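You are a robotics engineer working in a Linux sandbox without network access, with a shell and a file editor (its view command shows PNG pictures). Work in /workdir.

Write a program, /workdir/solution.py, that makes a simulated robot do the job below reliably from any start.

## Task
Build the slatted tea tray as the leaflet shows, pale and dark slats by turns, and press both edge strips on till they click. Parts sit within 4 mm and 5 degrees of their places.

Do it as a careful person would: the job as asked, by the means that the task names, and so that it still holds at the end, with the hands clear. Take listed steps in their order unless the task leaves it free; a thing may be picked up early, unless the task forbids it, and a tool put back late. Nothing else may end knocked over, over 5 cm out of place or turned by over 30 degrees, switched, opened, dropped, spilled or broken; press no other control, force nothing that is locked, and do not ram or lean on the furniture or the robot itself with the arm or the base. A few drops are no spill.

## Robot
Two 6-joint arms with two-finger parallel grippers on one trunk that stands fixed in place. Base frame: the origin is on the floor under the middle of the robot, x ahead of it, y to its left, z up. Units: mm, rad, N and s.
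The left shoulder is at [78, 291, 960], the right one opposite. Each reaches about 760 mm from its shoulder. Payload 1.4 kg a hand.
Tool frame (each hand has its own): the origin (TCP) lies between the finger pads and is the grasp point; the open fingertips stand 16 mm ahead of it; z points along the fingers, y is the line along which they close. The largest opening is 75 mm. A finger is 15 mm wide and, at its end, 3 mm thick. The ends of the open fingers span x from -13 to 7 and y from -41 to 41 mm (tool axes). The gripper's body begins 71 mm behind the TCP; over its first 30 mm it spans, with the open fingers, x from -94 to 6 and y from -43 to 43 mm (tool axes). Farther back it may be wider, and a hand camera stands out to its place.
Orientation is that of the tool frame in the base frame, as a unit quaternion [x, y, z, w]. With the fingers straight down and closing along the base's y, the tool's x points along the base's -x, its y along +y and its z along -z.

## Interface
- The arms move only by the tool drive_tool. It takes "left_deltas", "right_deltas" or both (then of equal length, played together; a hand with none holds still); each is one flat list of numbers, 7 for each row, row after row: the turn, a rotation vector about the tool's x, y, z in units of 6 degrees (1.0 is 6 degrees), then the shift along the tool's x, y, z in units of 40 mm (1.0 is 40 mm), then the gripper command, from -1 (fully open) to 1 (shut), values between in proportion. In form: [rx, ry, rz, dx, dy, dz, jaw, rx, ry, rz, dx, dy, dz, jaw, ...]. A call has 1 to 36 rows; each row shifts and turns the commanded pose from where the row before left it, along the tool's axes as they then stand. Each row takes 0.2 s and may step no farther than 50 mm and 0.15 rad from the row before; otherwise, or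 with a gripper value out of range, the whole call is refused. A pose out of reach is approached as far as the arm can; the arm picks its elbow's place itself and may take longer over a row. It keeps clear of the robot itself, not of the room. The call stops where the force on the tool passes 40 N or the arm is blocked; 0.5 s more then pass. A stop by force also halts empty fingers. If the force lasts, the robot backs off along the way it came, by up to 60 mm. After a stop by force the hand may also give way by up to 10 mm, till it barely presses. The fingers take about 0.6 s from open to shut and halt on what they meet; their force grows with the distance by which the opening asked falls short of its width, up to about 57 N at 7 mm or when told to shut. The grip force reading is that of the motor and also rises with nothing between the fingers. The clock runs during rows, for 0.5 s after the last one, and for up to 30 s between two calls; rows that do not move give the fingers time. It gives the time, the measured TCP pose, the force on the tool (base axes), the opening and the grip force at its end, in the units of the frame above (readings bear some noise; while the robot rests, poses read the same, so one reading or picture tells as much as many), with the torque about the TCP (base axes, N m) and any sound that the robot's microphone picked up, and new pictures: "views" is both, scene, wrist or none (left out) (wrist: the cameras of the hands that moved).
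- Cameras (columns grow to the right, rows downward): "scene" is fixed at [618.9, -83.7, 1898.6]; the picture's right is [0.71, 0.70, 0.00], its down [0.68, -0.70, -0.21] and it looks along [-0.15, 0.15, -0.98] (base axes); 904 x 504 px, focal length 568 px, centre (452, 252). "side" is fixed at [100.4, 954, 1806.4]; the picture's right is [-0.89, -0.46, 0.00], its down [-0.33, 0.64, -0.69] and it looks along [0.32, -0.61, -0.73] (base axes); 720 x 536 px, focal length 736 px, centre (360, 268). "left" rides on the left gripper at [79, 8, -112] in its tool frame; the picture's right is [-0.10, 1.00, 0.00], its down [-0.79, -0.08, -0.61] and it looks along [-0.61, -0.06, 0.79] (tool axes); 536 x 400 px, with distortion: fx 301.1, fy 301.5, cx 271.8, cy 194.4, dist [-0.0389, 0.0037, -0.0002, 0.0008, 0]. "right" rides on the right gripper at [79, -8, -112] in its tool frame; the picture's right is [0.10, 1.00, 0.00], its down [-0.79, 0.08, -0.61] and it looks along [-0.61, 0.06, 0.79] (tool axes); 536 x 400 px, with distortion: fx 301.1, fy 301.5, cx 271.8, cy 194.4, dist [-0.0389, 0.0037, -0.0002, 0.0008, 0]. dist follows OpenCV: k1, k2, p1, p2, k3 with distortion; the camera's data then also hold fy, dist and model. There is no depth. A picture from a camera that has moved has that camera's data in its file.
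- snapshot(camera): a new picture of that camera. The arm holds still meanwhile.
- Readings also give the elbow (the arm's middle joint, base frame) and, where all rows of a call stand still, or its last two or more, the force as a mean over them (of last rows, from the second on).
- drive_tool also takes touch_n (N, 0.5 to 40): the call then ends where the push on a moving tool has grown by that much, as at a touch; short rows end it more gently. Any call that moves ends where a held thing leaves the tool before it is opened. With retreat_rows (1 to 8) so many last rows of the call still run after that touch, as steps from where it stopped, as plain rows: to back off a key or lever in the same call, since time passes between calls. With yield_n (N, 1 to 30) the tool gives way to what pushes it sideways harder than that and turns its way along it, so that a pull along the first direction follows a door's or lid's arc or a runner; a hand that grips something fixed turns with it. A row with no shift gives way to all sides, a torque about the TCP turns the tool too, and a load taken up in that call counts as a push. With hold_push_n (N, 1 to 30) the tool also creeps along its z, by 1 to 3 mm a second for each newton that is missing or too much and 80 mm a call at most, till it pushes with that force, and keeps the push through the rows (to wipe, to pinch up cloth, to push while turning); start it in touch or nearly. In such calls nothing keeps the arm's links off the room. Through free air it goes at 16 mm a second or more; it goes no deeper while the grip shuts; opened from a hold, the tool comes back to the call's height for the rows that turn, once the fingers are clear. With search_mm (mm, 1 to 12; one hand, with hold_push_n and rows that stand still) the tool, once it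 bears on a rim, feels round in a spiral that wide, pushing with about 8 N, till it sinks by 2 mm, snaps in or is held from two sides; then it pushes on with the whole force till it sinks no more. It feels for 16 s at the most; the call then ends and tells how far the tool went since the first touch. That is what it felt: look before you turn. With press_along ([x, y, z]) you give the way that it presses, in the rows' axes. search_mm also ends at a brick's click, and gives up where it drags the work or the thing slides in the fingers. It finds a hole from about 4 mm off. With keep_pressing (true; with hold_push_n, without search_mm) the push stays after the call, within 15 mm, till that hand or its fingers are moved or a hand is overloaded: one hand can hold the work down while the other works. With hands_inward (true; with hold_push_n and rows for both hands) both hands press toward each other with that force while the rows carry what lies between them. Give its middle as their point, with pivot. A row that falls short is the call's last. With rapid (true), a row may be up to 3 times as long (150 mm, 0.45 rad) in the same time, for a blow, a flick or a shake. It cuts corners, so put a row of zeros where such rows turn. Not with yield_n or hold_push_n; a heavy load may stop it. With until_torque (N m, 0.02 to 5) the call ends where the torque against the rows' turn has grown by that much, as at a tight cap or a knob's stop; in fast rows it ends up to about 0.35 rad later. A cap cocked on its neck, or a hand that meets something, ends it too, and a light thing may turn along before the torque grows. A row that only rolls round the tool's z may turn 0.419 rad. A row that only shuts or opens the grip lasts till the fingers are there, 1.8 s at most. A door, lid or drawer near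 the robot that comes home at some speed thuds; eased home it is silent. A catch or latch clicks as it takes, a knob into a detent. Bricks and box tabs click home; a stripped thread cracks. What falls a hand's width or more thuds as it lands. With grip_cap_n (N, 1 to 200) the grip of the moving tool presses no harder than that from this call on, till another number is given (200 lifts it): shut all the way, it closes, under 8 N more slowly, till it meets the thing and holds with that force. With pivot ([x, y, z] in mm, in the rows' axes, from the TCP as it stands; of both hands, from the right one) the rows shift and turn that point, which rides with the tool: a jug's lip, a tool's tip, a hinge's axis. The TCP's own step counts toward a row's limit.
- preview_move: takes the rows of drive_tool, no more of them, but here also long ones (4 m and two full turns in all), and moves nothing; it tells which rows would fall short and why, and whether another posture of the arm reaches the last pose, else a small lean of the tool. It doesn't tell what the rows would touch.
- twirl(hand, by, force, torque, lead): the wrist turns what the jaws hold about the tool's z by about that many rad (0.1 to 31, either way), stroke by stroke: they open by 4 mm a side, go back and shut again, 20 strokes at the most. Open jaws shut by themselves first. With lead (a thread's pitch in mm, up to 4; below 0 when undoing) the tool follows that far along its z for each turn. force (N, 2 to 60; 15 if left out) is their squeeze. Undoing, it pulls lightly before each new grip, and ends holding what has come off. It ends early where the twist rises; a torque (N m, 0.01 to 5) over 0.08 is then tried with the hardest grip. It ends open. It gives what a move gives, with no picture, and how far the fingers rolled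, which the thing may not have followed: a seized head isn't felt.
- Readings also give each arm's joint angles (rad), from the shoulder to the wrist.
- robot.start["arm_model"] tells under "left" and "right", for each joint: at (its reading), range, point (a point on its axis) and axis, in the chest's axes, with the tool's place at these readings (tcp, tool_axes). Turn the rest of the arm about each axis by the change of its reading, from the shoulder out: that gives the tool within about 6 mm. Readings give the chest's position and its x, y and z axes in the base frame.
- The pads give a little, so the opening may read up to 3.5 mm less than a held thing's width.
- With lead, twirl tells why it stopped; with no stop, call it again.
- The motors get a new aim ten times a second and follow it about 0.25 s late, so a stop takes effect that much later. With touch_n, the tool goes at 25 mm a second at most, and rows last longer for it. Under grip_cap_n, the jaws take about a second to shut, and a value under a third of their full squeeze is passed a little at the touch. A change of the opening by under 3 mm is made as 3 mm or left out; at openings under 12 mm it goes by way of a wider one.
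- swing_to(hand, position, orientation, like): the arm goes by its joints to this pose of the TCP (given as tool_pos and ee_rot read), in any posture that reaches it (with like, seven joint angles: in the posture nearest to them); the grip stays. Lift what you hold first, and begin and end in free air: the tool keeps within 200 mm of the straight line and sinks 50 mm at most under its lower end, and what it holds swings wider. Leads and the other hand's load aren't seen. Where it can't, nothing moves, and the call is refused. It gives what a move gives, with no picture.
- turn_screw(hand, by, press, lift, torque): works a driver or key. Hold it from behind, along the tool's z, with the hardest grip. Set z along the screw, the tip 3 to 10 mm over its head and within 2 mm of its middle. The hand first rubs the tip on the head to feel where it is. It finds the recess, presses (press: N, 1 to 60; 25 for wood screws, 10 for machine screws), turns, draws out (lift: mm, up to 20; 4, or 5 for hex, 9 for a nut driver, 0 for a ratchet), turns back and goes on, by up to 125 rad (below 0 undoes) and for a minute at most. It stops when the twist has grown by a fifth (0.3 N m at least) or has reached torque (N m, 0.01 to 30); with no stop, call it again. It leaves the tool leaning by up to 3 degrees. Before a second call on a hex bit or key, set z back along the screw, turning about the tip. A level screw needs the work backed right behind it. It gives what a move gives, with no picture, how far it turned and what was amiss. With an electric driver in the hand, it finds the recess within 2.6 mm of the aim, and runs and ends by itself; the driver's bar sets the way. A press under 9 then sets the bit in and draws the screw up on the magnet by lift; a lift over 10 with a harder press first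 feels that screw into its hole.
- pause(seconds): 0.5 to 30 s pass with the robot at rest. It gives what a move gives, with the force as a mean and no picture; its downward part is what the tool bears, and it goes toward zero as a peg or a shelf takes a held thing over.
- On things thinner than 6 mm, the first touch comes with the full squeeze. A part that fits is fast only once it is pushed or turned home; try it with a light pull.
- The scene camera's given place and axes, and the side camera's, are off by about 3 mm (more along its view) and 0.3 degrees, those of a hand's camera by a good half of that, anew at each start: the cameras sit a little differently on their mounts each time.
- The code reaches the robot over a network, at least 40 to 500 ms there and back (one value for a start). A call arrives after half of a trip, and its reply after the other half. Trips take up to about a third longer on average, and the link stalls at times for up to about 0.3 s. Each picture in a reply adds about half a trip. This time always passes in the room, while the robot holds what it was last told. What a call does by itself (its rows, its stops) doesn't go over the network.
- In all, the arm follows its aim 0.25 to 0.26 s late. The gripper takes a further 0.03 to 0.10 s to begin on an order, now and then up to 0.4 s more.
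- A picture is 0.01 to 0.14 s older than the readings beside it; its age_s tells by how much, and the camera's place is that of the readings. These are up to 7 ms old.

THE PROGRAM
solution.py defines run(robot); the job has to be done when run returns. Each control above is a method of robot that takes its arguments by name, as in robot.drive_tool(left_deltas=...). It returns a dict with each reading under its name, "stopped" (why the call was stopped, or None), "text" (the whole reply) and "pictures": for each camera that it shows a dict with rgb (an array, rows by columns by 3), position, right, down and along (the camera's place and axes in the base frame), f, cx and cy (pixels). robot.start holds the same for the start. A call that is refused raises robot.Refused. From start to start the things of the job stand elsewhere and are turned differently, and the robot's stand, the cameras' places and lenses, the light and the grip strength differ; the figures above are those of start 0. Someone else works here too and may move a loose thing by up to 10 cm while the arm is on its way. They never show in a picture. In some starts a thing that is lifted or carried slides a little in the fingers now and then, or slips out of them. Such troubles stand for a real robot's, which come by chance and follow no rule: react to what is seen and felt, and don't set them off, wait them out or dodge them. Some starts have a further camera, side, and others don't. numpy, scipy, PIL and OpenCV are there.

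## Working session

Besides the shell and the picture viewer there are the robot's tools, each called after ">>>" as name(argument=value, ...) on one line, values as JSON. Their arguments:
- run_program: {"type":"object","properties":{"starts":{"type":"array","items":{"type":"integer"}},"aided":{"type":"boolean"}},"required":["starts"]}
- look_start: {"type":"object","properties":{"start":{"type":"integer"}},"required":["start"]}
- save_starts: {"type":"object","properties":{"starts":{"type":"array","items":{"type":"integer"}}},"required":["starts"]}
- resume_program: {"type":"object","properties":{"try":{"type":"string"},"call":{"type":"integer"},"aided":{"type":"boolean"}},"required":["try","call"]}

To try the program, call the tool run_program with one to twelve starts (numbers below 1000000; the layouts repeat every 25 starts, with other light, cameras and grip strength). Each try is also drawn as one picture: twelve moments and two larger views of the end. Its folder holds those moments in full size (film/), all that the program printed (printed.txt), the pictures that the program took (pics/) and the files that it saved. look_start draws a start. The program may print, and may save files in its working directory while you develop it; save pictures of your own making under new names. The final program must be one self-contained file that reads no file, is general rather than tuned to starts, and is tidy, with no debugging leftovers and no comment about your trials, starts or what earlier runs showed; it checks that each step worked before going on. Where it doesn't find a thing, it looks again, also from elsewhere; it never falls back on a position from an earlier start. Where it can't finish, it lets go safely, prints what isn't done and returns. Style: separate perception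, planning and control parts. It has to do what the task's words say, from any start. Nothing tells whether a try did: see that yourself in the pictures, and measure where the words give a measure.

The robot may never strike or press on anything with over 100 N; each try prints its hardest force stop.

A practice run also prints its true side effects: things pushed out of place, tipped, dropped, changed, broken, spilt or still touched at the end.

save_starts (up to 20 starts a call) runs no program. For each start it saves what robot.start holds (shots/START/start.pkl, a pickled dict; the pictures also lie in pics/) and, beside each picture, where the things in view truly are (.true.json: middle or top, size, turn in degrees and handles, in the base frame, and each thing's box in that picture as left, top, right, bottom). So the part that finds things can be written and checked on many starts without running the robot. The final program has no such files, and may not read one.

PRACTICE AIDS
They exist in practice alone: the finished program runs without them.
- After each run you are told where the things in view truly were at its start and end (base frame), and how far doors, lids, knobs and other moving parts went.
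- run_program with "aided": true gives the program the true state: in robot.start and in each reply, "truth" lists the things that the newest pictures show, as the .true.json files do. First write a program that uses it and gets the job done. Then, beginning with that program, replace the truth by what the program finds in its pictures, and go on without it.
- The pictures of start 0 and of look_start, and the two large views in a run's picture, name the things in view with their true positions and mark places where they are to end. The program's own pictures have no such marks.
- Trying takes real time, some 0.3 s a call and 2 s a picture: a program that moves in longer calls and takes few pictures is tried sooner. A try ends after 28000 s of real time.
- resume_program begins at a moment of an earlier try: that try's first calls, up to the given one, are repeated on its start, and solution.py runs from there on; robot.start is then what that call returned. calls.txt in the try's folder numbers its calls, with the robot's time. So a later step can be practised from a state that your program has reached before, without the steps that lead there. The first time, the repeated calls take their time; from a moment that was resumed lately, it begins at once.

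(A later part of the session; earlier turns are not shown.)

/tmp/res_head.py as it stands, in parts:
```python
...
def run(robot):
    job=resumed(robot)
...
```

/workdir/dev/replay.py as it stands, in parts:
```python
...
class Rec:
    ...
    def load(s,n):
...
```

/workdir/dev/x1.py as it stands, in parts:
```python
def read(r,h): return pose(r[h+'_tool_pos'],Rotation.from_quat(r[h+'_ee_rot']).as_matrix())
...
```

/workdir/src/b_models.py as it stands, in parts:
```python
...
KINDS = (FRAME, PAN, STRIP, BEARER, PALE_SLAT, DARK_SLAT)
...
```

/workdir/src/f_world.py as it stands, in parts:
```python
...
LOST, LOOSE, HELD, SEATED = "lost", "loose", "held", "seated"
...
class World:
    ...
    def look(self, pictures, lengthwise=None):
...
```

```bash
cd /workdir && cat dev/replay.py; dev/b; cat > /tmp/q.py <<'E'
exec(open('/workdir/dev/replay.py').read().split("if __name__")[0])
from multiprocessing import Pool
def f(run):
    r=Rec(run); out=[]
    for n in range(1,len(r.looks)+1):
        lw=r.looks[n-1][2]
        if lw is None or r.looks[n-1][0]['parts'][lw][0]==LOOSE: continue
        pics,lw=r.load(n); ok=r.w.look(pics,lw)
        out.append((lw.kind.name,lw.state,len(pics),round((lw.match or -0.01)*100),round((r.w.frame.match or -0.01)*100),run[-2:],n))
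    return out
with Pool(2) as P: R=sum(P.map(f,['019_start%d'%s for s in (32,42,45,47,25,27)],1),[])
for kind in KINDS[1:]:
  for st in (HELD,SEATED):
    v=sorted([x for x in R if x[0]==kind.name and x[1]==st],key=lambda x:x[3]); print(kind.name,st,len(v),'median',v[len(v)//2][3],[x[2:] for x in v[:5]])
print(sorted(R,key=lambda x:x[4])[:5])
E
OMP_NUM_THREADS=1 python3 /tmp/q.py
```

```text
# replay.py run [look numbers...]: re-fits recorded looks with the present code; overlays in /tmp/rp/
import sys,glob,pickle,os
os.environ['OFFLINE']='1'
src=''.join(open(f).read() for f in sorted(glob.glob('/workdir/src/[a-z]_*.py')))+open('/workdir/dev/state.py').read()+open('/workdir/dev/trace.py').read()
exec(compile(src,'sol','exec'))
class Rec:
    def __init__(s,run):
        s.dir=glob.glob('/workdir/runs/%s*'%run)[0]
        s.start,s.looks,s.end=pickle.load(open(s.dir+'/looks.pkl','rb')); s.pics=None
        s.worker=Worker(type('R',(),{'start':s.start})); s.w=s.worker.world
    def load(s,n):
        if s.pics is None:
            s.pics={}
            for f in glob.glob(s.dir+'/pics/*.png'):
                s.pics[int(cv2.imread(f).sum())]=f
        d,pics,lw=s.looks[n-1]; w=s.w; load_world(w,d)
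        return {h:dict(pics[h.name],rgb=cv2.imread(s.pics[pics[h.name]['rgb']])[...,::-1].copy()) for h in w.hands if h.name in pics},None if lw is None else w.parts[lw]
if __name__=='__main__':
    r=Rec(sys.argv[1]); os.makedirs('/tmp/rp',exist_ok=True); os.chdir('/tmp/rp')
    for n in map(int,sys.argv[2:]) if sys.argv[2:] else range(1,len(r.looks)+1):
        _T['n']=n-1; r.w.look(*r.load(n))
2322 lines
   0.0 #0  LOOK 1 ok r[ 0.6 -1.1 -1. ][0.  0.2 0.1] grip[-0.8  0.4 -4.4][-1.  -0.5  0.1] M96 fr100 ed96*
   0.0 #0  LOOK 1 ok l[-0.3  0.1 -0.1][-0.   0.   0.1] grip[-0.  -0.4 -0. ][ 0.1 -0.   0.2] M100 fr97 ed100
   0.0 #0  LOOK 2 ok l[ 1.2 -2.2  3. ][-0.1  0.2 -0.1] r[ 0.2  0.6 -0. ][0.1 0.1 0.1] grip[ 0.5 -0.6 -0.4][0.2 0.3 0.1] M90 fr91 dr90
   0.0 #0  LOOK 2 ok r[0.4 0.3 0.6][ 0.1 -0.1 -0.1] grip[-0.  -0.4 -0. ][0.  0.2 0.2] M93 fr98 ed93
   0.0 #0  LOOK 3 ok l[-1.  -1.   0.8][0.  0.1 0. ] r[-0. -0.  0.][-0. -0.  0.] grip[ 0.4 -0.   0.1][-0.1 -0.  -0. ] M83 fr91 dr83
   0.0 #0  LOOK 3 ok l[ 1.2 -0.8 -0.4][-0.   0.1 -0. ] r[ 0.1  0.2 -0.6][-0.   0.1  0. ] grip[-0.1  0.1  0.4][0.4 0.2 0.1] M89 fr93 dr89
   0.0 #0  LOOK 4 ok l[-0.2  0.1  0.1][-0.  0. -0.] r[ 0.  -0.1 -0. ][-0.  0.  0.] grip[0.2 0.  0. ][-0. -0. -0.] M80 fr91 dr80
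   0.0 #0  LOOK 4 ok l[-0.7 -0.9  0.5][0.1 0.  0.1] r[-0.  -0.1 -0. ][ 0.  0. -0.] grip[0.3 0.  0.1][-0.1  0.   0. ] M85 fr92 dr85
   0.0 #0  LOOK 5 ok l[-0.2  0.6 -1. ][-0.1 -0.1 -0.2] r[ 0. -0.  0.][-0. -0.  0.] grip[ 0.1 -0.1  0. ][ 0.  -0.1 -0.1] M96 fr95 dr96
   0.0 #0  LOOK 5 ok l[ 0.  -0.5  0.2][-0.3  0.   0.1] r[ 0.2 -0.1 -0.2][-0.  -0.   0.1] grip[ 0.3 -1.4  0.8][-0.4 -2.   0. ] M96 fr94 dr96*
   0.0 #0  LOOK 6 ok l[ 2.3 -1.2 -1.1][0.1 0.  0.3] r[ 0.1 -0.3  0. ][ 0. -0.  0.] M91 fr90 dr91*
   0.0 #0  LOOK 6 ok l[-0.6  0.2  0.7][ 0.3  0.  -0. ] r[ 0.   0.1 -0.1][ 0.  0. -0.] grip[0.3 0.1 0.1][-0.   0.2  0. ] M86 fr92 dr86
   0.0 #0  LOOK 7 ok l[-0.4  0.8  0.8][ 0.2  0.1 -0.1] grip[ 0.1  0.6 -0.7][ 0.1 -0.4  0.1] M99 fr78 ed99
   0.0 #0  LOOK 7 ok l[ 0.2  0.5 -0.7][-0.  -0.1 -0.1] r[-0.1 -0.   0. ][-0.  0.  0.] grip[-0.1  0.   0.1][-0.1  0.  -0. ] M85 fr92 dr85
   0.0 #0  LOOK 8 ok l[ 1.2  0.5 -0.1][-0.1 -0.1 -0. ] r[0.8 0.2 0. ][-0.1 -0.  -0. ] grip[ 0.7  0.1 -0.2][0.3 0.2 0.2] M93 fr96 be93 pa73
   0.0 #0  LOOK 8 ok l[ 0.3  0.3 -0.3][-0.3  0.1 -0. ] r[ 0.1  0.1 -0.1][-0. -0.  0.] grip[ 0.1 -0.  -0.2][ 0.  -0.4 -0. ] M96 fr95 dr96
   0.0 #0  LOOK 9 ok l[-0.4 -0.3  0. ][-0.   0.   0.1] r[-0.1 -0.  -0.3][-0.  0.  0.] grip[ 0.  -0.  -0.1][ 0.1  0.  -0. ] M92 fr95 be92 pa72
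   0.0 #0  LOOK 9 ok l[ 1.1 -0.2 -0.2][ 0.1 -0.   0.1] r[ 0.2 -0.   0.3][ 0. -0.  0.] M86 fr92 dr86*
   0.0 #0  LOOK 10 ok l[-0.2 -0.3  0. ][ 0.1 -0.1  0.1] r[-0.1 -0.1 -0.1][-0.  0.  0.] grip[ 0. -0. -0.][ 0.1 -0.  -0. ] M94 fr95 be94
   0.0 #0  LOOK 10 ok l[-0.9  0.1  0.6][ 0.2 -0.  -0.2] grip[ 0.4 -0.1 -0.1][ 0.1 -0.2 -0.3] M100 fr95 ed100
   0.0 #0  LOOK 11 ok l[0.1 0.2 0.4][ 0.1 -0.  -0.1] grip[ 0.1 -0.1 -0.8][0.2 0.8 0.2] M99 fr87 ed99
   0.0 #0  LOOK 11 ok l[-0.3  0.6  0.3][-0.1 -0.   0.1] r[0.1 0.1 0. ][ 0.  0. -0.] grip[-0.1 -0.   0.2][ 0.2  0.  -0. ] M78 fr90 be78
   0.0 #0  LOOK 12 ok l[0.2 0.7 0.5][-0.2 -0.1  0. ] r[0.8 0.2 0.4][-0.1  0.  -0. ] grip[ 0.1 -0.   0.7][-0.1  0.2  0.2] M90 fr94 be90
   0.0 #0  LOOK 12 ok l[ 0.7 -0.2 -0.1][ 0.   0.  -0.1] r[ 0.  -0.1  0.2][ 0. -0.  0.] M67 fr86 be67
   0.0 #0  LOOK 13 ok l[-0.3 -0.3  0.3][0.  0.  0.1] r[-0.2 -0.  -0.2][-0.  0.  0.] grip[-0.  -0.1  0. ][ 0.1  0.1 -0. ] M95 fr95 be95
   0.0 #0  LOOK 14 ok l[-0.6  0.2 -0.4][ 0.2 -0.1  0. ] r[-0.1 -0.1 -0.2][-0.  0.  0.] grip[-0.1 -0.1  0.1][0.3 0.1 0. ] M69 fr89 be69
   0.0 #0  LOOK 15 ok l[0.7 0.1 0.4][-0.1  0.1  0. ] r[ 0.1 -0.  -0. ][0. 0. 0.] M68 fr85 be68
   0.0 #0  SLID [-0.7  0.3 -9.4] [ 0.3  0.5 -0. ] 1.8s
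   0.0 #0  LOOK 13 ok l[ 1.2 -0.8  0.2][-0.2  0.  -0. ] r[-0.1 -0.1  0.1][0.1 0.  0.1] grip[ 0.2 -0.2 -0.1][-0.3 -0.1 -0.1] M93 fr90 be93
   0.0 #0  LOOK 16 ok l[-0.3  0.4  0.6][-0.3  0.2  0. ] r[0.6 0.2 0.6][ 0.  -0.1  0.1] grip[-0.5 -0.1 -0.4][-0.5  0.2 -0.4] M89 fr93 be89
   0.0 #0  LOOK 14 ok l[-0.4 -0.2 -0.1][-0.1  0.1  0. ] r[ 0.   0.3 -0.1][ 0. -0. -0.] grip[-0.1  0.1  0.1][-0.2  0.   0. ] M95 fr87 be95
   0.0 #0  LOOK 17 ok l[-0.5 -0.7 -0.1][-0.   0.1  0.1] r[-0.   0.3 -0.1][ 0.1 -0.   0. ] grip[-0.1 -0.  -0. ][-0.   0.   0.1] M90 fr92 be90
   0.0 #0  LOOK 15 ok l[-0.3  0.3 -0.5][-0.1  0.  -0. ] r[-0.   0.3 -0. ][ 0.  0. -0.] grip[ 0.  -0.  -0.1][ 0.2  0.3 -0. ] M83 fr88 dr57 be83
   0.0 #0  LOOK 18 ok l[-0.1  0.5 -0.3][-0.2  0.1  0. ] r[-0.   0.4 -0.3][ 0. -0. -0.] grip[-0.  -0.1  0. ][0.3 0.  0.1] M75 fr89 dr58 be75
   0.0 #0  LOOK 16 ok l[ 0.  -0.3  0.5][0.1 0.  0. ] r[-0.1 -0.1 -0. ][-0.  0. -0.] M87 fr89
   0.0 #0  LOOK 19 ok l[-0.2 -0.6  0.6][ 0. -0. -0.] r[-0.2  0.1  0.1][0. 0. 0.] grip[-0.   0.1  0.1][-0.2  0.   0. ] M87 fr93 be87 pa59
   0.0 #0  LOOK 17 ok l[ 1.8  0.3 -0.7][ 0.2  0.  -0. ] r[-0.5  0.6  0.2][ 0.3 -0.2  0. ] grip[-2.1 -0.   2.1][ 0.2  0.4 -0. ] M90 fr83 dr67 pa90*
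   0.0 #0  LOOK 20 ok l[ 0.2  0.1 -0.3][-0.1  0.   0. ] r[-0.   0.1 -0. ][ 0. -0.  0.] grip[-0.  0.  0.][0.  0.  0.1] M89 fr93 be89
   0.0 #0  LOOK 18 ok l[-0.   0.1 -0.3][ 0.1 -0.   0. ] r[0.  0.4 0.3][ 0.  -0.1 -0. ] grip[-0.1  0.   0.1][-0.  0. -0.] M90 fr83 dr60 pa90
   0.0 #0  LOOK 21 ok l[ 0.9  0.5 -0.5][-0.1  0.1 -0.1] r[ 0.1  0.1 -0.2][-0.  0. -0.] grip[ 0.1 -0.1 -0. ][0.1 0.4 0.1] M82 fr91 be82
   0.0 #0  LOOK 22 ok l[-0.2 -0.2  0.5][-0. -0. -0.] r[-0.2 -0.1 -0.1][-0.  0.  0.] M86 fr89 dr74
   0.0 #0  LOOK 19 ok l[-0.  -0.2 -0.1][0. 0. 0.] r[-0.4  0.3 -0.2][-0.  -0.1  0. ] grip[-0.   0.   0.1][-0.  0. -0.] M69 fr83 dr43 pa69
   0.0 #0  LOOK 23 ok l[ 0.7 -0.9  0.2][ 0.1 -0.1 -0.1] r[-0.3  0.7  1.5][ 0.2 -0.4  0. ] grip[-1.6 -0.3  1.1][0.  0.4 0.2] M88 fr89 pa88*
   0.0 #0  LOOK 20 ok l[ 0.1 -0.   0.1][-0.  0.  0.] r[ 0.4 -0.1  0.5][ 0.1  0.  -0. ] M82 fr82 dr65
   0.0 #0  LOOK 24 ok l[-0.1  0.  -0.3][ 0.  0. -0.] r[-0.  -0.3  0.1][-0. -0.  0.] grip[-0.1  0.   0.2][-0.2  0.1  0. ] M95 fr90 pa95
   0.0 #0  LOOK 21 ok l[-0.1 -0.4  0.4][-0.  -0.1 -0. ] r[-0.6  0.4  0.6][ 0.2 -0.2  0.1] grip[-2.2  0.1  2.1][ 0.3  0.1 -0.1] M88 fr88 pa88*
   0.0 #0  LOOK 25 ok l[ 0.3 -0.1 -0.2][-0.  0.  0.] r[-0.3  0.1 -0.3][-0.   0.  -0.1] grip[0.4 0.1 0.5][-0.4  0.3 -0. ] M84 fr89 pa84
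   0.0 #0  LOOK 22 ok l[-0.1  0.   0. ][-0.  0. -0.] r[0.2 0.1 0.2][-0. -0.  0.] grip[-0.1  0.   0.2][-0.   0.1  0. ] M96 fr89 pa96
   0.0 #0  LOOK 26 ok l[-0.1  0.1 -0.1][ 0.  0. -0.] r[0.5 0.  0.5][ 0.1  0.  -0. ] M87 fr89
   0.0 #0  LOOK 23 ok l[ 0.  -0.1 -0.1][-0.   0.  -0.1] r[-0.6  0.3 -0.1][ 0.1 -0.   0. ] grip[ 0.1 -0.   0.1][0. 0. 0.] M74 fr87 pa74
   0.0 #0  LOOK 27 ok l[0.1 0.3 0.8][-0.  0. -0.] r[-0.2  0.5  1.5][ 0.1 -0.2  0.1] grip[-2.2 -0.1  1.8][ 0.2  0.3 -0.1] M95 fr91 pa95*
   0.0 #0  LOOK 24 ok l[ 0.1  0.5 -0.3][-0.  -0.  -0.1] r[ 0.7 -0.2  0.8][ 0. -0. -0.] M73 fr85 pa73*
   0.0 #0  LOOK 28 ok l[ 0.1 -0.   0. ][ 0. -0.  0.] r[-0.3  0.   0.1][ 0.  -0.1  0. ] grip[-0.1  0.   0.2][-0.   0.1  0. ] M87 fr88 pa87
   0.0 #0  LOOK 25 ok l[-0.5 -0.7  0.8][ 0.1 -0.   0. ] r[ 0.2 -0.5  1. ][ 0.  -0.4 -0. ] grip[-0.8 -0.   1.8][-0.1  0.3 -0.2] M93 fr86 pa93*
   0.0 #0  LOOK 29 ok l[-0.  -0.1  0. ][ 0. -0.  0.] r[-0.2  0.4 -0.3][ 0. -0. -0.] grip[ 0.1 -0.   0.2][-0.  0. -0.] M86 fr87 pa86
   0.0 #0  LOOK 26 ok l[-0.1  0.  -0.3][ 0.  0. -0.] r[ 0.2  0.1 -0.3][-0. -0. -0.] grip[-0.1  0.   0.1][0. 0. 0.] M94 fr87 pa94
   0.0 #0  LOOK 30 ok l[0.1 0.  0. ][ 0. -0.  0.] r[ 0.3 -0.2  0.3][ 0. -0.  0.] M85 fr88 pa85*
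   0.0 #0  LOOK 27 ok l[-0.   0.  -0.4][-0.  0. -0.] r[-0.1  0.3 -0.4][-0.  -0.1 -0.1] grip[ 0.1 -0.   0.2][-0.  -0.1 -0. ] M81 fr86 pa81
   0.0 #0  LOOK 31 ok l[ 0.4  0.1 -0.2][-0.  0. -0.] r[-0.4  0.6  0.9][ 0.2 -0.1  0.2] grip[-3.7 -0.  -0.3][-0.1  0.  -0. ] M82 fr84 pa82* pa98*
   0.0 #0  LOOK 28 ok l[ 0.2 -0.  -0.2][-0.  0. -0.] r[ 0.2 -0.5  0.8][-0. -0.  0.] M89 fr85
   0.0 #0  LOOK 32 ok l[ 0.1 -0.  -0.1][ 0. -0.  0.] r[-0.1 -0.2  0.1][-0.  0.  0.] grip[-0.  0. -0.][-0.2 -0.   0. ] M85 fr83 pa85
   0.0 #0  LOOK 29 ok l[0.6 0.2 0.1][ 0.   0.1 -0.2] r[ 0.4 -0.7 -0.1][-0.1 -0.3 -0. ] grip[-1.5  0.1  1.5][-0.   0.5 -0.1] M96 fr78 be69 pa67 pa47 pa96*
   0.0 #0  LOOK 30 ok l[-0.1  0.1 -0.5][ 0.   0.1 -0. ] r[ 0.  -0.1 -0. ][-0.   0.1 -0. ] grip[ 0.2 -0.  -0. ][ 0.  -0.2  0.1] M92 fr77 be63 pa68 pa62 pa92
   0.0 #0  SLID [0.2 0.1 0.6] [-0.3  0.1  0.3] 1.1s
   0.0 #0  LOOK 33 ok l[-0.2 -0.   0. ][0. 0. 0.] r[-0.1  0.5 -0.1][-0.   0.1 -0.1] grip[ 0.2  0.2 -0.2][-0.3 -0.2  0.2] M84 fr84 pa84
   0.0 #0  LOOK 34 ok l[-0.  -0.1  0. ][-0. -0.  0.] r[-0.  -0.1  0.3][ 0.1 -0.   0.1] M74 fr82 pa74*
   0.0 #0  SLID [-5.3  0.1  1.7] [-0.1  3.5  0. ] 1.0s
   0.0 #0  LOOK 31 ok l[ 0.   0.  -0.1][-0.  0. -0.] r[-0.5 -0.4 -0.1][ 0.1 -0.1  0. ] grip[-0.1 -0.   0.2][-0.3  0.1  0.1] M80 fr76 be67 pa54 pa62 pa80
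   0.0 #0  LOOK 35 ok l[ 0.3  0.2 -0.8][ 0.1  0.1 -0.1] r[-0.1 -0.2  0.6][-0.1 -0.1  0.1] grip[-2.  -0.   0.9][ 0.2 -0.1 -0.3] M86 fr80 pa54 pa74 pa86*
   0.0 #0  LOOK 32 ok l[0.1 0.  0.2][-0.  -0.1 -0. ] r[ 0.3 -0.   0.8][-0.  -0.1 -0. ] grip[-0.7 -0.1 -0.1][ 0.3 -0.2 -0.1] M86 fr76 be74 be67 pa66 pa48 pa86
   0.0 #0  LOOK 36 ok l[-0.1  0.1 -0.3][ 0.  0. -0.] r[ 0.1  0.  -0.3][-0.   0.  -0.1] grip[-0.  -0.  -0.1][-0.1  0.1  0. ] M86 fr81 dr58 pa64 pa86
   0.0 #0  LOOK 33 ok l[-0.   0.  -0.3][ 0.  0. -0.] r[-0.3 -0.2 -0.3][-0.  0.  0.] grip[-0.1 -0.  -0.1][ 0.   0.2 -0. ] M85 fr77 be71 pa60 pa61 pa85
   0.0 #0  LOOK 37 ok l[ 0.1  0.1 -0.1][ 0.  0. -0.] r[-0.3 -0.6  0. ][-0.  -0.   0.1] grip[ 0. -0. -0.][-0.1 -0.2  0. ] M78 fr83 pa67 pa71 pa78
   0.0 #0  LOOK 34 ok l[ 0.   0.1 -0.1][ 0. -0.  0.] r[ 0.1  0.3 -0.8][-0. -0. -0.] grip[-0.  -0.  -0.1][-0.1 -0.2  0. ] M85 fr79 be70 pa60 pa65 pa74 pa85
   0.0 #0  LOOK 38 ok l[-0.1  0.1 -0.1][-0. -0. -0.] r[ 0.2 -0.6  0.3][ 0.  0. -0.] M81 fr81 dr23 be74 pa63 pa72
   0.0 #0  LOOK 35 ok l[0.1 0.  0.1][-0.  0. -0.] r[-0.1 -0.6  0.5][-0. -0.  0.] M74 fr77 dr44 be71 pa66 pa57 pa74
   0.0 #0  LOOK 39 ok l[ 0.1 -0.4  0. ][-0. -0. -0.] r[0.1 0.1 0.3][-0.1 -0.2 -0.1] grip[ 0.2 -0.1  1.3][-0.2 -0.2 -0.2] M82 fr82 be73 be74 pa74 da82
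   0.0 #0  LOOK 36 ok l[-0.3 -0.2 -0.2][-0.  -0.   0.1] r[ 0.1 -0.3  0.1][-0.2 -0.1 -0.1] grip[-0.7 -0.1  1.2][-0.  -0.1 -0.3] M76 fr83 da76
   0.0 #0  LOOK 40 ok l[-0.  -0.  -0.2][ 0.  0. -0.] r[-0.1 -0.2  0.4][ 0.   0.  -0.1] grip[ 0.  -0.  -0.3][-0.1  0.2  0.1] M86 fr83 pa73 da86
   0.0 #0  LOOK 37 ok l[-0.   0.  -0.3][ 0.  0. -0.] r[-0.3 -0.2  0. ][-0. -0. -0.] grip[-0. -0.  0.][0.1 0.  0. ] M82 fr81 be74 pa74 pa74 da82
   0.0 #0  LOOK 38 ok l[-0.   0.  -0.3][0. 0. 0.] r[-0.1 -0.6 -0.4][ 0. -0.  0.] grip[ 0.1  0.  -0.1][-0.1  0.1  0.1] M82 fr82 pa64 da82
   0.0 #0  SLID [-0.8  0.2  0.1] [0.1 5.4 0.1] 1.0s
   0.0 #0  LOOK 41 ok l[-0.3 -0.2  0. ][0.  0.  0.1] r[-0.5  0.1 -0.4][-0.  -0.  -0.1] grip[-0.1  0.1  0.1][-0.1  0.   0.1] M78 fr81 pa66 da78
   0.0 #0  LOOK 39 ok l[0.1 0.  0. ][-0. -0.  0.] r[-0.2 -0.2  0.2][-0. -0. -0.] M88 fr86
   0.0 #0  LOOK 42 ok l[-0.  0.  0.][0. 0. 0.] r[0.  0.1 0.3][-0.1  0.1  0. ] grip[-0.1 -0.   0.2][ 0.   0.  -0.1] M80 fr84 be73 da80
   0.0 #0  LOOK 40 ok l[ 0.1 -0.  -0.5][-0.1  0.1 -0.1] r[ 0.1 -0.5  0.4][-0.  -0.1  0. ] grip[-0.2  0.   0.7][ 0.5  0.4 -0.1] M93 fr87 da93
   0.0 #0  LOOK 43 ok l[-0.1 -0.  -0.2][ 0.  0. -0.] r[-0.1 -0.1 -0. ][-0. -0. -0.] grip[ 0.2 -0.  -0. ][ 0.1 -0.  -0. ] M82 fr83 pa71 da82
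   0.0 #0  LOOK 41 ok l[ 0.  -0.1  0. ][-0. -0. -0.] r[-0.3  0.3 -0.2][ 0.  -0.1 -0.1] grip[ 0.   0.  -0.1][-0.  -0.1 -0. ] M83 fr85 da83
   0.0 #0  LOOK 44 ok l[ 0.  -0.  -0.1][ 0. -0.  0.] r[-0.  -0.1  0. ][-0.  -0.  -0.1] grip[-0.2  0.  -0.2][-0.   0.5  0. ] M86 fr82 be72 pa66 pa72 da86
   0.0 #0  LOOK 45 ok l[-0.1  0.1 -0. ][0. 0. 0.] r[ 0.2  0.1 -0.2][-0.   0.  -0.1] M81 fr84 be74
   0.0 #0  SLID [-0.6  0.1  0. ] [0.  4.6 0.2] 1.1s
   0.0 #0  LOOK 42 ok l[-0.2 -0.1  0.1][0. 0. 0.] r[-0.   0.3 -0.1][ 0. -0. -0.] grip[-0.1  0.   0.1][-0.   0.1  0. ] M91 fr84 pa71 pa71 da91
   0.0 #0  LOOK 46 ok l[ 0.8 -0.2 -0.2][-0. -0. -0.] r[-0.1  0.5  0.8][ 0.  -0.2  0. ] grip[-1.   0.1  1.2][ 0.6  0.5 -0.1] M96 fr85 be73 pa68 da96*
   0.0 #0  LOOK 43 ok l[0.  0.  0.3][-0. -0.  0.] r[ 0.3 -0.1  0.6][-0.  -0.   0.1] grip[-0.  -0.1  0. ][ 0.2  0.2 -0.1] M85 fr86 da85
   0.0 #0  LOOK 47 ok l[-0.1 -0.1  0.1][ 0. -0.  0.] r[-0.3  0.2  0. ][0. 0. 0.] grip[ 0.  -0.  -0.1][ 0. -0. -0.] M87 fr84 be74 pa73 da87
   0.0 #0  LOOK 48 ok l[-0.  -0.2  0.1][-0. -0.  0.] r[-0.3  0.3  0.1][ 0.1 -0.  -0.1] grip[ 0.2  0.  -0.1][-0.1  0.   0. ] M83 fr84 pa70 da83
   0.0 #0  LOOK 44 ok l[ 0.1 -0.1 -0.1][ 0. -0. -0.] r[-0.1  0.   0.1][-0. -0. -0.] grip[ 0.1  0.  -0.1][-0.  -0.1 -0. ] M81 fr84 pa74 pa71 da81
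   0.0 #0  LOOK 49 ok l[0.  0.  0.1][ 0. -0.  0.] r[ 0.1 -0.1 -0.1][-0.  0.  0.] M79 fr84 pa68
   0.0 #0  LOOK 45 ok l[-0.  -0.2 -0.2][-0.  0.  0.] r[-0.4 -0.2 -0.1][-0.  -0.1  0.1] grip[-0.   0.   0.2][-0.1  0.1  0. ] M88 fr84 pa71 pa68 da88
   0.0 #0  LOOK 50 ok l[ 0.3 -0.1  0. ][-0.1  0.  -0.1] r[-0.   0.3  0.4][ 0.1 -0.1  0.1] grip[-0.2 -0.   0.8][ 0.2  0.4 -0.4] M98 fr87 be73 pa69 da98
   0.0 #0  LOOK 46 ok l[ 0.  0. -0.][ 0. -0.  0.] r[0.4 0.  0. ][ 0. -0. -0.] M88 fr86 pa74 pa71
   0.0 #0  LOOK 51 ok l[-0.1 -0.2 -0.1][-0.  0. -0.] r[0.1 0.2 0.1][-0. -0.  0.] grip[ 0.1 -0.  -0.1][-0.1 -0.1  0. ] M89 fr87 be71 pa64 da89
   0.0 #0  LOOK 47 ok l[-0.8 -0.3 -0.6][0.1 0.1 0.2] grip[-0.  -0.5 -0. ][ 0.1 -0.   0. ] M100 fr97 ed100
   0.0 #0  LOOK 48 ok l[-0.1 -0.1  0.2][0.2 0.  0.1] grip[ 0.  -0.2 -0. ][ 0.   0.  -0.1] M96 fr95 ed96
   0.0 #0  LOOK 52 ok l[ 0.  -0.3  0. ][-0.  0.  0.] r[-0.5 -0.1  0.2][-0.  -0.   0.1] grip[ 0.2  0.  -0. ][-0.2  0.1  0.1] M90 fr89 da90
   0.0 #0  LOOK 49 ok l[ 1.4 -1.6  0.5][-0.1 -0.  -0.1] r[-0.1 -2.2 -1.3][0.2 0.  0.1] grip[-0.4  0.4  0.6][0.3 0.3 0. ] M96 fr93* dr96
   0.0 #0  LOOK 53 ok l[-0. -0.  0.][-0. -0. -0.] r[0.2 0.1 0. ][ 0.  -0.1 -0. ] M84 fr90
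   0.0 #0  LOOK 50 ok l[-0.3 -0.  -0.6][ 0.   0.1 -0.1] r[-0.2  0.1  0. ][-0.  0. -0.] grip[-0.2 -0.   0.2][-0.1 -0.   0.1] M98 fr95 dr98
   0.0 #0  LOOK 54 ok l[-0.7  0.4  0.1][0.  0.1 0.1] r[1.5 0.2 0.4][ 0.  -0.1  0. ] grip[-0.3 -0.2  1.4][-0.3  0.3 -0.2] M83 fr87 ed83 be56
   0.0 #0  LOOK 51 ok l[0.3 0.7 0. ][-0.2  0.1 -0. ] r[ 0.1  0.2 -0.1][ 0. -0. -0.] grip[ 0.2 -1.1  1.1][-0.5  0.4 -0.3] M95 fr95 dr95*
< truncated lines 133-272 >
....1 -0.  -0.1][ 0.1 -0.  -0. ] M95 fr87 ed57 ed95 da73
   0.0 #0  LOOK 119 ok l[ 2.  -0.1 -0.4][ 0.2 -0.   0.1] r[-0.7  1.2  0.2][ 0.1 -0.   0. ] grip[-2.1 -0.1  1.5][ 0.3  0.4 -0.2] M88 fr85 dr68 pa88*
   0.0 #0  LOOK 120 ok l[ 0.   0.  -0.3][ 0.1 -0.  -0. ] r[-0.1  0.2  0.4][-0. -0.  0.] grip[-0.1  0.   0.1][-0. -0. -0.] M88 fr83 dr64 pa88
   0.0 #0  LOOK 126 ok l[-0.1  0.3 -0.7][ 0. -0. -0.] r[ 0.1  0.1 -0.1][-0.  0.  0.] grip[-0.1  0.   0. ][-0.1 -0.  -0.1] M78 fr87 ed59 ed78 da70
   0.0 #0  LOOK 127 ok l[-0.1 -0.2  0.5][-0.   0.1  0. ] r[-0.1  0.  -0.1][ 0. -0. -0.] M87 fr87 ed61
   0.0 #0  LOOK 128 ok l[-0.  -0.  -0.3][-0.2 -0.1  0. ] M63 fr80 ed63 be56 be70 pa68
   0.0 #0  LOOK 121 ok l[-0.1  0.1  0. ][-0.  0. -0.] r[ 0.1  0.4 -0.4][-0.  0. -0.] grip[0.3 0.  0.1][-0.1 -0.1 -0. ] M67 fr83 pa67
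   0.0 #0  LOOK 122 ok l[ 0.  -0.1  0. ][-0.  0. -0.] r[-0.1 -0.2  0.5][0.1 0.  0. ] M91 fr84
   0.0 #0  SLID [ 1.2  1.7 -3.2] [-0.3 -2.1 -0.2] 0.4s
   0.0 #0  LOOK 129 ok l[ 0.5 -0.6  0. ][ 0.2 -0.1  0.2] grip[-0. -0. -0.][ 0.  0. -0.] M100 fr93 ed100
   0.0 #0  LOOK 130 ok l[ 0.4  0.3 -0.1][ 0.1  0.  -0.1] grip[ 0.   0.5 -0.1][-0.   0.2  0.1] M100 fr94 ed100
   0.0 #0  LOOK 123 ok l[-0.1 -0.4  0.6][ 0.   0.  -0.1] r[-0.9 -0.1  0.6][-0.  -0.3 -0.1] grip[-1.1  0.1  1.4][ 0.1  0.3 -0.2] M82 fr83 pa82*
   0.0 #0  LOOK 131 ok l[ 1.  -0.   0.1][-0.2  0.1 -0.1] r[ 0.3 -1.  -0.7][0.1 0.  0.1] grip[-0.8  0.2  0.4][0.5 0.2 0.1] M94 fr95* dr94
   0.0 #0  LOOK 124 ok l[-0.2  0.1  0.1][-0.1  0.   0. ] r[-0.2  0.2  0.5][ 0.   0.1 -0. ] grip[ 0.  -0.1  0.1][-0.2 -0.  -0. ] M81 fr82 dr52 pa81
   0.0 #0  LOOK 132 ok l[ 0.  -0.3 -0.2][-0.  0.  0.] r[0.1 0.1 0.1][ 0. -0. -0.] grip[-0.2  0.1 -0.1][0.  0.1 0.1] M94 fr91 dr94
   0.0 #0  LOOK 125 ok l[-0.   0.1  0. ][-0.  0. -0.] r[-0.4  0.1 -0. ][-0.1 -0.   0. ] grip[-0. -0. -0.][-0.   0.3  0. ] M75 fr83 pa75
   0.0 #0  LOOK 133 ok l[-0.1  0.2  0.5][-0.1 -0.   0.1] r[-0.2  0.   0.3][-0.  0. -0.] grip[-0.1 -0.2  0.1][-0.2 -0.1 -0.2] M92 fr97 dr92
   0.0 #0  LOOK 126 ok l[ 0.1  0.1 -0.1][ 0. -0. -0.] r[ 0.5 -0.4  0.3][ 0.1  0.  -0. ] M80 fr85
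   0.0 #0  LOOK 134 ok l[-0.1 -0.6  0.6][ 0.  -0.1 -0.1] r[-0.   0.   0.2][ 0. -0. -0.] M84 fr93 dr84*
   0.0 #0  LOOK 135 ok l[-0.   0.9  0.9][0.2 0.  0. ] grip[ 0.2  0.3 -0.3][ 0.1 -0.4  0.1] M99 fr88 ed99
   0.0 #0  LOOK 136 ok l[ 0.   1.6 -1. ][0.1 0.2 0.2] grip[ 0.2  0.1 -0.2][ 0.1 -0.3  0.1] M100 ed100
   0.0 #0  LOOK 127 ok l[ 0.4 -0.2  0.2][ 0.  -0.1  0.1] r[-0.3 -1.2  0. ][-0.  -0.3 -0.1] grip[-0.9 -0.3  0.7][-0.6 -0.2  0.1] M80 fr87 pa80
   0.0 #0  LOOK 137 ok l[-0.1  0.2  0.5][-0.2  0.1  0. ] r[ 0.5 -0.3  0.1][-0.  -0.1 -0. ] grip[-0.5 -0.   0.7][ 0.1  0.1 -0. ] M94 fr92* be94
   0.0 #0  LOOK 128 ok l[ 0.1 -0.1 -0.2][ 0. -0. -0.] r[0.1 0.3 0.2][-0.  -0.1 -0. ] grip[-0.3  0.1  0. ][-0.   0.1  0.1] M92 fr85 pa92
   0.0 #0  LOOK 138 ok l[-0.4 -0.5  0.3][-0.1  0.1  0. ] r[0.  0.3 0.1][ 0. -0.  0.] grip[-0.1 -0.   0.1][ 0.1 -0.  -0. ] M96 fr92 dr74 be96
   0.0 #0  LOOK 129 ok l[ 0.1  0.  -0.2][-0.  0. -0.] r[-0.5 -0.3 -0.1][-0.  -0.1 -0. ] grip[-0.2  0.2 -0.1][-0.   0.9 -0.2] M69 fr84 pa69
   0.0 #0  LOOK 139 ok l[-0.3 -0.2  0.1][-0.  0.  0.] r[-0.   0.2  0.1][ 0. -0.  0.] grip[-0. -0.  0.][ 0.  0. -0.] M95 fr93 be95
   0.0 #0  LOOK 140 ok l[-0.9 -0.3 -0.2][-0.2  0.1  0.1] r[-0.   0.2 -0.1][-0.  0. -0.] grip[-0. -0. -0.][ 0.1  0.2 -0. ] M79 fr90 dr68 be79
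   0.0 #0  LOOK 130 ok l[-0.3  0.1 -0.1][-0.  0. -0.] r[ 0.1 -0.2 -0. ][ 0.   0.  -0.1] M85 fr85
   0.0 #0  LOOK 131 ok r[-0.4 -0.4  1. ][-0.1  0.  -0.1] grip[-0.6  0.2  1.7][ 0.1 -0.  -0.1] M96 fr74 pa73 pa96*
   0.0 #0  LOOK 141 ok l[ 0.2 -0.4  0.2][ 0. -0. -0.] r[0.  0.  0.2][ 0. -0.  0.] M89 fr90 dr70
   0.0 #0  LOOK 132 ok l[ 0.3 -0.2  0.1][-0.1 -0.2  0. ] r[-0.1 -0.7  0.2][ 0.1 -0.2 -0.2] grip[-1.5  0.1  1.2][-0.4  0.  -0. ] M95 fr86 dr61 pa95*
   0.0 #0  LOOK 142 ok l[0.3 0.2 0.5][-0.1  0.1  0.1] r[ 0.2 -0.1 -0.3][ 0.   0.  -0.1] grip[-0.6  0.   0.5][-0.2  0.5 -0. ] M91 fr92 be91
   0.0 #0  LOOK 133 ok l[-0.2 -0.1 -0. ][-0. -0. -0.] r[ 0.2 -0.1 -0.1][-0. -0. -0.] grip[-0.  -0.  -0.2][ 0.1  0.1 -0. ] M88 fr86 dr51 pa88
   0.0 #0  LOOK 143 ok l[-0.3  0.  -0.1][ 0.1 -0.   0.1] r[-0.2  0.  -0.1][-0.  0. -0.] grip[ 0.1 -0.2 -0.1][ 0.3 -0.  -0. ] M84 fr89 be84
   0.0 #0  LOOK 134 ok l[-0.5  0.  -0.9][ 0.  -0.1 -0. ] r[ 0.1 -0.1  0.1][ 0. -0. -0.] grip[ 0.4 -0.   0. ][ 0.3 -0.1  0. ] M70 fr84 dr28 pa70
   0.0 #0  LOOK 144 ok l[-0.2  0.3 -0.4][ 0.1 -0.2  0. ] r[-0.  -0.2 -0. ][-0.  0. -0.] grip[ 0.1 -0.1 -0.1][ 0.4  0.2 -0. ] M76 fr90 dr73 be76
   0.0 #0  LOOK 135 ok l[ 0.4 -0.3  0.8][-0.   0.  -0.1] r[-0.  -0.   0.1][-0.  0. -0.] M69 fr83 dr40 pa69
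   0.0 #0  LOOK 145 ok l[ 0.4 -0.   0.4][-0.1  0.1 -0. ] r[0.2 0.  0.2][ 0. -0.  0.] M81 fr89
   0.0 #0  LOOK 136 ok l[-0.2 -0.7 -0.1][-0.   0.1 -0. ] r[-0.5  0.5 -0.1][-0. -0.  0.] grip[-0.1 -0.   1.4][ 0.1 -0.5 -0.1] M77 fr75 dr65 be66 be68 pa67 pa72 da77
   0.0 #0  LOOK 146 ok l[-0.5 -1.  -1. ][-0.1 -0.  -0. ] r[-1.5  1.1  0.7][ 0.3 -0.2 -0. ] grip[-0.1  0.1  2.3][0.4 0.5 0. ] M96 fr88 dr68 pa96*
   0.0 #0  LOOK 137 ok l[ 0.   0.1 -0.1][-0. -0. -0.] r[-0.3  0.   0.2][0.  0.1 0. ] grip[-0.  -0.   0.1][-0.2 -0.1  0. ] M84 fr74 be69 be63 pa72 pa69 da84
   0.0 #0  LOOK 147 ok l[-0.   0.  -0.3][ 0.1 -0.  -0. ] r[ 0.3 -0.2  0.8][0. 0. 0.] grip[-0.1  0.   0.1][-0.  0.  0.] M90 fr87 dr61 pa90
   0.0 #0  LOOK 138 ok l[-0.1  0.1  0.1][-0.  0. -0.] r[-0.3  0.3 -0.1][ 0.1 -0.   0. ] grip[-0.3  0.  -0.5][-0.1  0.8  0. ] M84 fr75 be69 be72 pa66 pa70 pa70 da84
   0.0 #0  SLID [-1.2  0.   0.8] [-0.3  0.1  0.1] 1.2s
   0.0 #0  LOOK 139 ok l[ 0.2  0.2 -0.2][ 0.  0. -0.] r[-0.1 -0.4  0.4][0.  0.1 0. ] M86 fr79 dr56 be73 be73 pa69 pa74
   0.0 #0  LOOK 148 ok l[-0.  -0.1  0. ][-0.  0. -0.] r[-0.3  0.1 -0.5][-0.1 -0.   0. ] grip[-0. -0.  0.][-0.3  0.   0.1] M83 fr85 dr0 pa83
   0.0 #0  LOOK 149 ok l[ 0.  -0.1  0. ][-0.  0. -0.] r[ 0.1 -0.1  0.5][0.1 0.  0. ] M89 fr87 dr61
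   0.0 #0  LOOK 140 ok l[ 0.3 -0.   0.1][-0.  -0.1 -0.1] r[ 0.   0.3 -0.2][-0.  -0.1 -0.1] grip[-0.9 -0.1  0.8][ 0.3  0.  -0.2] M82 fr82 be72 be68 pa69 da82
   0.0 #0  LOOK 150 ok l[ 0.3  0.1 -0.2][ 0. -0.  0.] r[-0.5 -0.   0.9][ 0.  -0.2  0. ] grip[-0.4  0.   1.2][ 0.1 -0.5 -0. ] M96 fr85 dr73* pa96
   0.0 #0  LOOK 141 ok l[-0.  -0.1 -0.1][-0.  0. -0.] r[-0.2  0.2 -0.4][-0. -0. -0.] grip[ 0. -0.  0.][-0.1  0.  -0. ] M68 fr82 be72 be71 pa73 da68
   0.0 #0  LOOK 151 ok l[-0.1 -0.1  0.2][-0.  0.  0.] r[-0.1 -0.   0.5][0. 0. 0.] grip[ 0.   0.  -0.2][-0.1  0.2  0.1] M89 fr87 pa89
   0.0 #0  LOOK 142 ok l[-0.  -0.1  0.1][-0. -0.  0.] r[0.2 0.1 0.3][-0. -0. -0.] grip[-0.   0.1  0.1][-0.1  0.1  0. ] M75 fr83 da75
   0.0 #0  LOOK 152 ok l[-0.1  0.1 -0. ][-0. -0.  0.] r[-0.1  0.4 -0.2][-0.1 -0.  -0. ] grip[0.1 0.  0.1][-0.2  0.1 -0. ] M76 fr87 pa76
   0.0 #0  LOOK 143 ok l[ 0.  -0.1  0.2][-0.  0. -0.] r[ 0.1 -0.5  0.1][ 0. -0.  0.] M89 fr87 pa74
   0.0 #0  LOOK 144 ok r[-1.2 -0.2  0.3][ 0.1 -0.   0.1] grip[ 0.9 -0.   0.4][-0.1  0.7  0. ] M- fr80
   0.0 #0  LOOK 153 ok l[ 0.1  0.  -0. ][ 0.  0. -0.] r[ 0.4 -0.   0.2][ 0.1 -0.1 -0. ] M85 fr87
   0.0 #0  LOOK 154 ok l[-0.2 -0.2  0.8][ 0.  -0.   0.1] r[-0.8 -0.9  0.4][-0.1 -0.1 -0.1] grip[-1.4  0.3  1.3][ 0.1 -0.1  0.1] M96 fr90 pa96*
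   0.0 #0  LOOK 145 ok l[0.  0.7 0.4][ 0.1 -0.2  0. ] r[-0.  -0.1  0.2][ 0.  -0.1 -0.1] grip[-0.2  0.1  1.1][-0.1 -0.1 -0. ] M81 fr84 be71 pa60 da81
   0.0 #0  LOOK 155 ok l[ 0.1 -0.1 -0.1][-0. -0. -0.] r[-0.  -0.   0.2][-0. -0. -0.] grip[-0.1 -0.1  0. ][ 0.1  0.1 -0.1] M95 fr88 pa69 pa95
   0.0 #0  LOOK 146 ok l[ 0.  -0.2 -0.3][-0.1 -0.   0.1] r[ 0.  -0.1  0. ][-0. -0.  0.] grip[-0.1  0.  -0.2][0.  0.3 0. ] M87 fr83 be74 pa71 pa66 da87
   0.0 #0  LOOK 156 ok l[ 0.1 -0.1 -0.2][-0.  0.  0.] r[-0.1 -0.1 -0.1][-0.1 -0.1  0. ] grip[-0.1  0.  -0.1][-0.1  0.  -0. ] M78 fr86 pa65 pa78
   0.0 #0  LOOK 147 ok l[-0.4  0.4 -0.5][-0.  -0.  -0.1] r[ 0.2  0.1 -0.1][ 0. -0. -0.] grip[ 0.  -0.1  0.1][0.4 0.2 0. ] M78 fr87 pa73 da78
   0.0 #0  LOOK 157 ok l[ 0.1  0.1 -0.1][-0.  0. -0.] r[ 0.5 -0.5  0.7][0.1 0.1 0. ] M83 fr85
   0.0 #0  LOOK 158 ok r[ 0.  -0.2  0.6][-0.1 -0.1 -0.1] grip[0.2 0.1 1.6][0.4 0.1 0.2] M97 fr74 pa72 pa97*
   0.0 #0  LOOK 148 ok l[0.4 0.1 0.7][ 0.1 -0.1 -0. ] r[-0. -0. -0.][-0.  0. -0.] M80 fr87 be74
   0.0 #0  LOOK 159 ok l[0.  0.2 0.3][-0.1 -0.2  0.1] r[ 0.2 -0.8 -0.4][ 0.1 -0.1 -0.1] grip[-1.5  0.1  1.1][-0.2  0.2 -0. ] M95 fr85 dr59 be73 pa95*
   0.0 #0  LOOK 149 ok l[0.3 0.1 0.5][-0.1  0.1 -0. ] r[ 0.5  0.1 -0.1][-0.1 -0.   0. ] grip[-0.4 -0.1  0.3][0.1 0.1 0.1] M86 fr84 ed86 be62 da66 da74
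   0.0 #0  LOOK 160 ok l[-0.5 -0.1 -0.2][-0. -0.  0.] r[ 0.2  0.  -0.1][-0. -0. -0.] grip[-0.   0.   0.1][0.1 0.  0. ] M90 fr84 dr34 be73 pa90
   0.0 #0  LOOK 150 ok l[-0.2 -0.2  0.5][-0.  0.  0.] r[-0.2  0.1 -0.2][-0.  0.  0.] grip[ 0.1  0.  -0. ][ 0.1  0.  -0. ] M70 fr87 ed70 be56 pa74 da69
   0.0 #0  LOOK 151 ok l[-0.1  0.  -0.6][-0.1 -0.   0.1] r[-0.  -0.2  0. ][-0.  0. -0.] grip[-0.6 -0.   0.1][ 0.1  0.4 -0. ] M81 fr88 ed81 be52
   0.0 #0  LOOK 161 ok l[-0.2 -0.4 -0.3][ 0.1 -0.   0. ] r[-0. -0.  0.][-0. -0. -0.] grip[0.2 0.  0.2][ 0.2 -0.2  0. ] M63 fr84 dr7 pa63 pa73
   0.0 #0  LOOK 152 ok l[0.2 0.2 0.4][-0. -0. -0.] r[0.1 0.2 0.1][ 0. -0.  0.] M79 fr86 be69 pa68 da72
   0.0 #0  LOOK 162 ok l[0.2 0.1 0.2][-0. -0. -0.] r[0. 0. 0.][ 0. -0. -0.] M78 fr83 dr41
   0.0 #0  LOOK 153 ok l[ 0.2 -0.3 -0.1][-0.1 -0.1  0.1] M82 fr80 be57 pa65 pa56 pa70
   0.0 #0  LOOK 163 ok l[-0.5 -0.  -0.7][-0.1  0.1 -0. ] r[ 0.2 -0.1  0.8][-0.1 -0.1 -0. ] grip[ 0.2 -0.1  1.1][0.2 0.4 0.2] M90 fr81 be71 be73 da90
   0.0 #0  LOOK 154 ok l[ 0.4 -0.3 -0.2][-0.1  0.2  0. ] r[-0.2 -0.5  0.1][-0.  -0.   0.1] grip[-0.2 -0.2 -0.2][-0.2  0.1  0.2] M96 fr86 ed62 ed96 be72
   0.0 #0  LOOK 164 ok l[-0.  -0.1 -0. ][-0.  0. -0.] r[-0.   0.6 -0.6][0. 0. 0.] grip[ 0.1  0.1 -0. ][-0.3  0.  -0.1] M88 fr78 be66 pa74 pa71 da88
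   0.0 #0  LOOK 155 ok l[ 0.   0.1 -0.2][-0.1  0.1 -0. ] r[ 0.1  0.  -0. ][0. 0. 0.] grip[-0.4 -0.1 -0.2][ 0.2 -0.1 -0. ] M90 fr85 ed59 ed90 be73 be73
   0.0 #0  LOOK 165 ok l[ 0.  -0.1  0.1][-0. -0. -0.] r[-0.3  0.4 -0.6][ 0.1 -0.   0. ] grip[ 0.2  0.  -0. ][-0.1  0.1  0. ] M72 fr77 be58 be70 pa69 da72
   0.0 #0  LOOK 156 ok l[-0.1  0.4 -0.7][0.2 0.1 0. ] r[-0.   0.  -0.3][ 0.   0.  -0.1] grip[-0.4 -0.  -0. ][ 0.   1.4 -0.2] M80 fr83 ed55 ed80 be73 be72
   0.0 #0  LOOK 166 ok l[ 0.1  0.1 -0.1][-0. -0. -0.] r[ 0.3 -0.3  0.4][0. 0. 0.] M79 fr81 dr59 be66
   0.0 #0  LOOK 157 ok l[0.2 0.  0.2][-0.1  0.   0. ] r[ 0.1 -0.   0.1][-0. -0.  0.] M89 fr85 ed54 be71 pa73
   0.0 #0  LOOK 167 ok l[ 0.  -0.3  0.3][ 0.  -0.1  0.1] r[-0.2  0.4  0.1][-0.  -0.1 -0.1] grip[-0.6 -0.2  0.9][0.4 0.  0.1] M94 fr85 be72 pa74 da94
   0.0 #0  LOOK 158 ok l[-0.   0.1  0.1][-0.  -0.2  0. ] M76 fr72 be49 pa40 da64
   0.0 #0  LOOK 168 ok l[0.1 0.  0. ][-0. -0.  0.] r[ 0.3 -0.1  1. ][0. 0. 0.] grip[-0.   0.1 -0. ][-0.1 -0.   0. ] M70 fr84 be71 be72 pa70 da70
   0.0 #0  LOOK 169 ok l[-0.1 -0.1  0. ][-0.  0.  0.] r[-0.4  0.4 -0.2][-0. -0.  0.] grip[-0.2  0.2  0. ][-0.1  0.3  0. ] M92 fr86 be68 be71 da92
   0.0 #0  LOOK 170 ok l[ 0.1 -0.   0. ][-0. -0. -0.] r[ 0.1 -0.4  0.3][-0. -0.  0.] M92 fr89
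   0.0 #0  LOOK 171 ok r[-0.3  0.8  1. ][0.1 0.1 0. ] grip[-0.1  0.2  0.4][-0.1  0.8 -0.1] M100 fr90 da100
   0.0 #0  LOOK 172 ok l[0.1 0.6 0.4][-0.  -0.1  0.1] r[-0.  -0.2 -0.4][ 0.1  0.  -0. ] grip[-0.2  0.1  0.8][-0.2  0.2  0. ] M83 fr85 dr0 be65 pa67 da83
   0.0 #0  LOOK 173 ok l[-0.2  0.1 -0. ][-0. -0.  0.] r[ 0.1  0.1 -0.1][-0. -0. -0.] grip[ 0.1  0.  -0.1][-0.1 -0.   0. ] M86 fr84 be68 pa72 pa67 da86
   0.0 #0  LOOK 174 ok l[-0.2 -0.1 -0.3][ 0. -0. -0.] r[-0.   0.1  0. ][-0. -0. -0.] grip[ 0.1 -0.   0. ][ 0.2  0.1 -0. ] M84 fr87 da84
   0.0 #0  LOOK 175 ok l[0.1 0.5 0.3][-0.1 -0.1 -0. ] r[ 0.1 -0.   0. ][ 0. -0. -0.] M85 fr88 dr0
   0.0 #0  LOOK 176 ok l[-0.  -0.1  0.5][-0.2  0.1  0. ] r[ 0.5  0.  -0. ][0.  0.1 0.1] grip[-0.5 -0.1  0.3][ 0.1  0.3 -0.1] M79 fr84 ed79 be57 pa74 da71 da74
   0.0 #0  LOOK 177 ok l[-0.4 -0.2 -0. ][-0.  0.  0.] r[-0.   0.1 -0.1][ 0. -0.  0.] grip[-0.2  0.   0.1][-0.1  0.1 -0. ] M78 fr86 ed78 pa74 da72
   0.0 #0  LOOK 178 ok l[-0.  -0.   0.2][-0. -0.  0.] r[-0.1 -0.  -0.1][-0.  0.  0.] grip[-0.2 -0.   0. ][-0. -0.  0.] M82 fr85 ed82 be62 pa67 da68
   0.0 #0  LOOK 179 ok l[ 0.1  0.1 -0.4][-0.  -0.1  0. ] r[ 0.1 -0.1 -0.2][-0.  0.  0.] grip[-0.1  0.   0. ][-0.   0.4  0. ] M85 fr88 ed85 be45 pa74 da72
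   0.0 #0  LOOK 180 ok l[ 0.  -0.1  0.4][-0.  0.  0.] r[-0.  -0.  -0.1][-0.  0.  0.] M85 fr88 be65 pa72
   0.0 #0  LOOK 181 ok l[0.1 0.4 0. ][-0.1 -0.1  0. ] M87 fr84 be71 pa68 pa51
   0.0 #0  LOOK 182 ok l[-0.4 -0.4 -0.8][-0.1  0.4 -0. ] r[ 0.1 -0.2  0.1][-0.1 -0.   0.1] grip[ 0.1 -0.2 -0.2][-0.1 -0.2  0.1] M97 fr88 ed63 ed97
   0.0 #0  LOOK 183 ok l[-0.1 -0.   0.4][-0.1 -0.   0. ] r[-0.1 -0.1 -0. ][ 0. -0.  0.] grip[ 0.  -0.   0.1][ 0.   0.1 -0. ] M94 fr88 ed58 ed94
   0.0 #0  LOOK 184 ok l[-0.   0.2 -0.4][ 0. -0. -0.] r[ 0.1 -0.  -0.2][ 0.  0. -0.] grip[-0.3 -0.   0. ][ 0.   0.4 -0.1] M82 fr86 ed60 ed82
   0.0 #0  LOOK 185 ok l[ 0.  -0.4  0.5][0.  0.1 0. ] r[-0.1 -0.2  0.1][ 0. -0. -0.] M86 fr87 ed56
   0.0 #0  LOOK 186 ok l[-0.  -0.   0.2][-0.1 -0.   0.1] M78 fr75 be65 da49
drip pan held 23 median 93 [(2, 78, 91, '47', 20), (2, 80, 91, '42', 17), (2, 83, 91, '42', 16), (2, 85, 93, '32', 23), (2, 86, 92, '32', 20)]
drip pan seated 6 median 87 [(2, 84, 93, '27', 22), (2, 85, 93, '47', 23), (2, 86, 92, '45', 24), (2, 87, 93, '32', 25), (2, 89, 95, '25', 12)]
edge strip held 48 median 94 [(2, 58, 86, '45', 111), (2, 71, 87, '25', 90), (2, 75, 89, '32', 105), (2, 76, 87, '47', 117), (2, 78, 86, '45', 110)]
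edge strip seated 24 median 81 [(1, 46, 86, '32', 108), (1, 50, 86, '32', 113), (1, 52, 87, '32', 109), (1, 52, 86, '32', 110), (1, 53, 87, '32', 112)]
bearer held 41 median 92 [(2, 62, 89, '45', 45), (2, 67, 93, '47', 38), (2, 70, 90, '32', 40), (2, 76, 90, '32', 46), (2, 77, 90, '27', 44)]
bearer seated 12 median 82 [(2, 68, 85, '32', 41), (2, 68, 86, '42', 32), (2, 70, 85, '45', 46), (2, 75, 87, '47', 39), (2, 80, 87, '45', 40)]
pale slat held 84 median 88 [(2, 64, 85, '27', 72), (2, 67, 83, '25', 39), (2, 69, 83, '42', 43), (2, 70, 84, '25', 51), (2, 71, 84, '25', 61)]
pale slat seated 24 median 84 [(2, 69, 83, '25', 62), (2, 74, 86, '42', 50), (2, 74, 85, '45', 58), (2, 75, 82, '32', 68), (2, 75, 78, '42', 65)]
dark slat held 65 median 84 [(1, -1, 81, '25', 79), (2, 51, 90, '47', 105), (1, 65, 92, '47', 106), (2, 69, 88, '45', 104), (2, 69, 82, '25', 74)]
dark slat seated 17 median 86 [(2, 79, 82, '27', 79), (2, 80, 84, '32', 91), (2, 81, 85, '32', 83), (2, 81, 87, '25', 86), (2, 83, 89, '47', 82)]
[('edge strip', 'held', 1, 100, -1, '27', 29), ('edge strip', 'held', 1, 100, 69, '25', 19), ('edge strip', 'seated', 1, 81, 71, '45', 121), ('edge strip', 'seated', 1, 76, 72, '25', 100), ('dark slat', 'held', 2, 84, 74, '25', 66)]
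```

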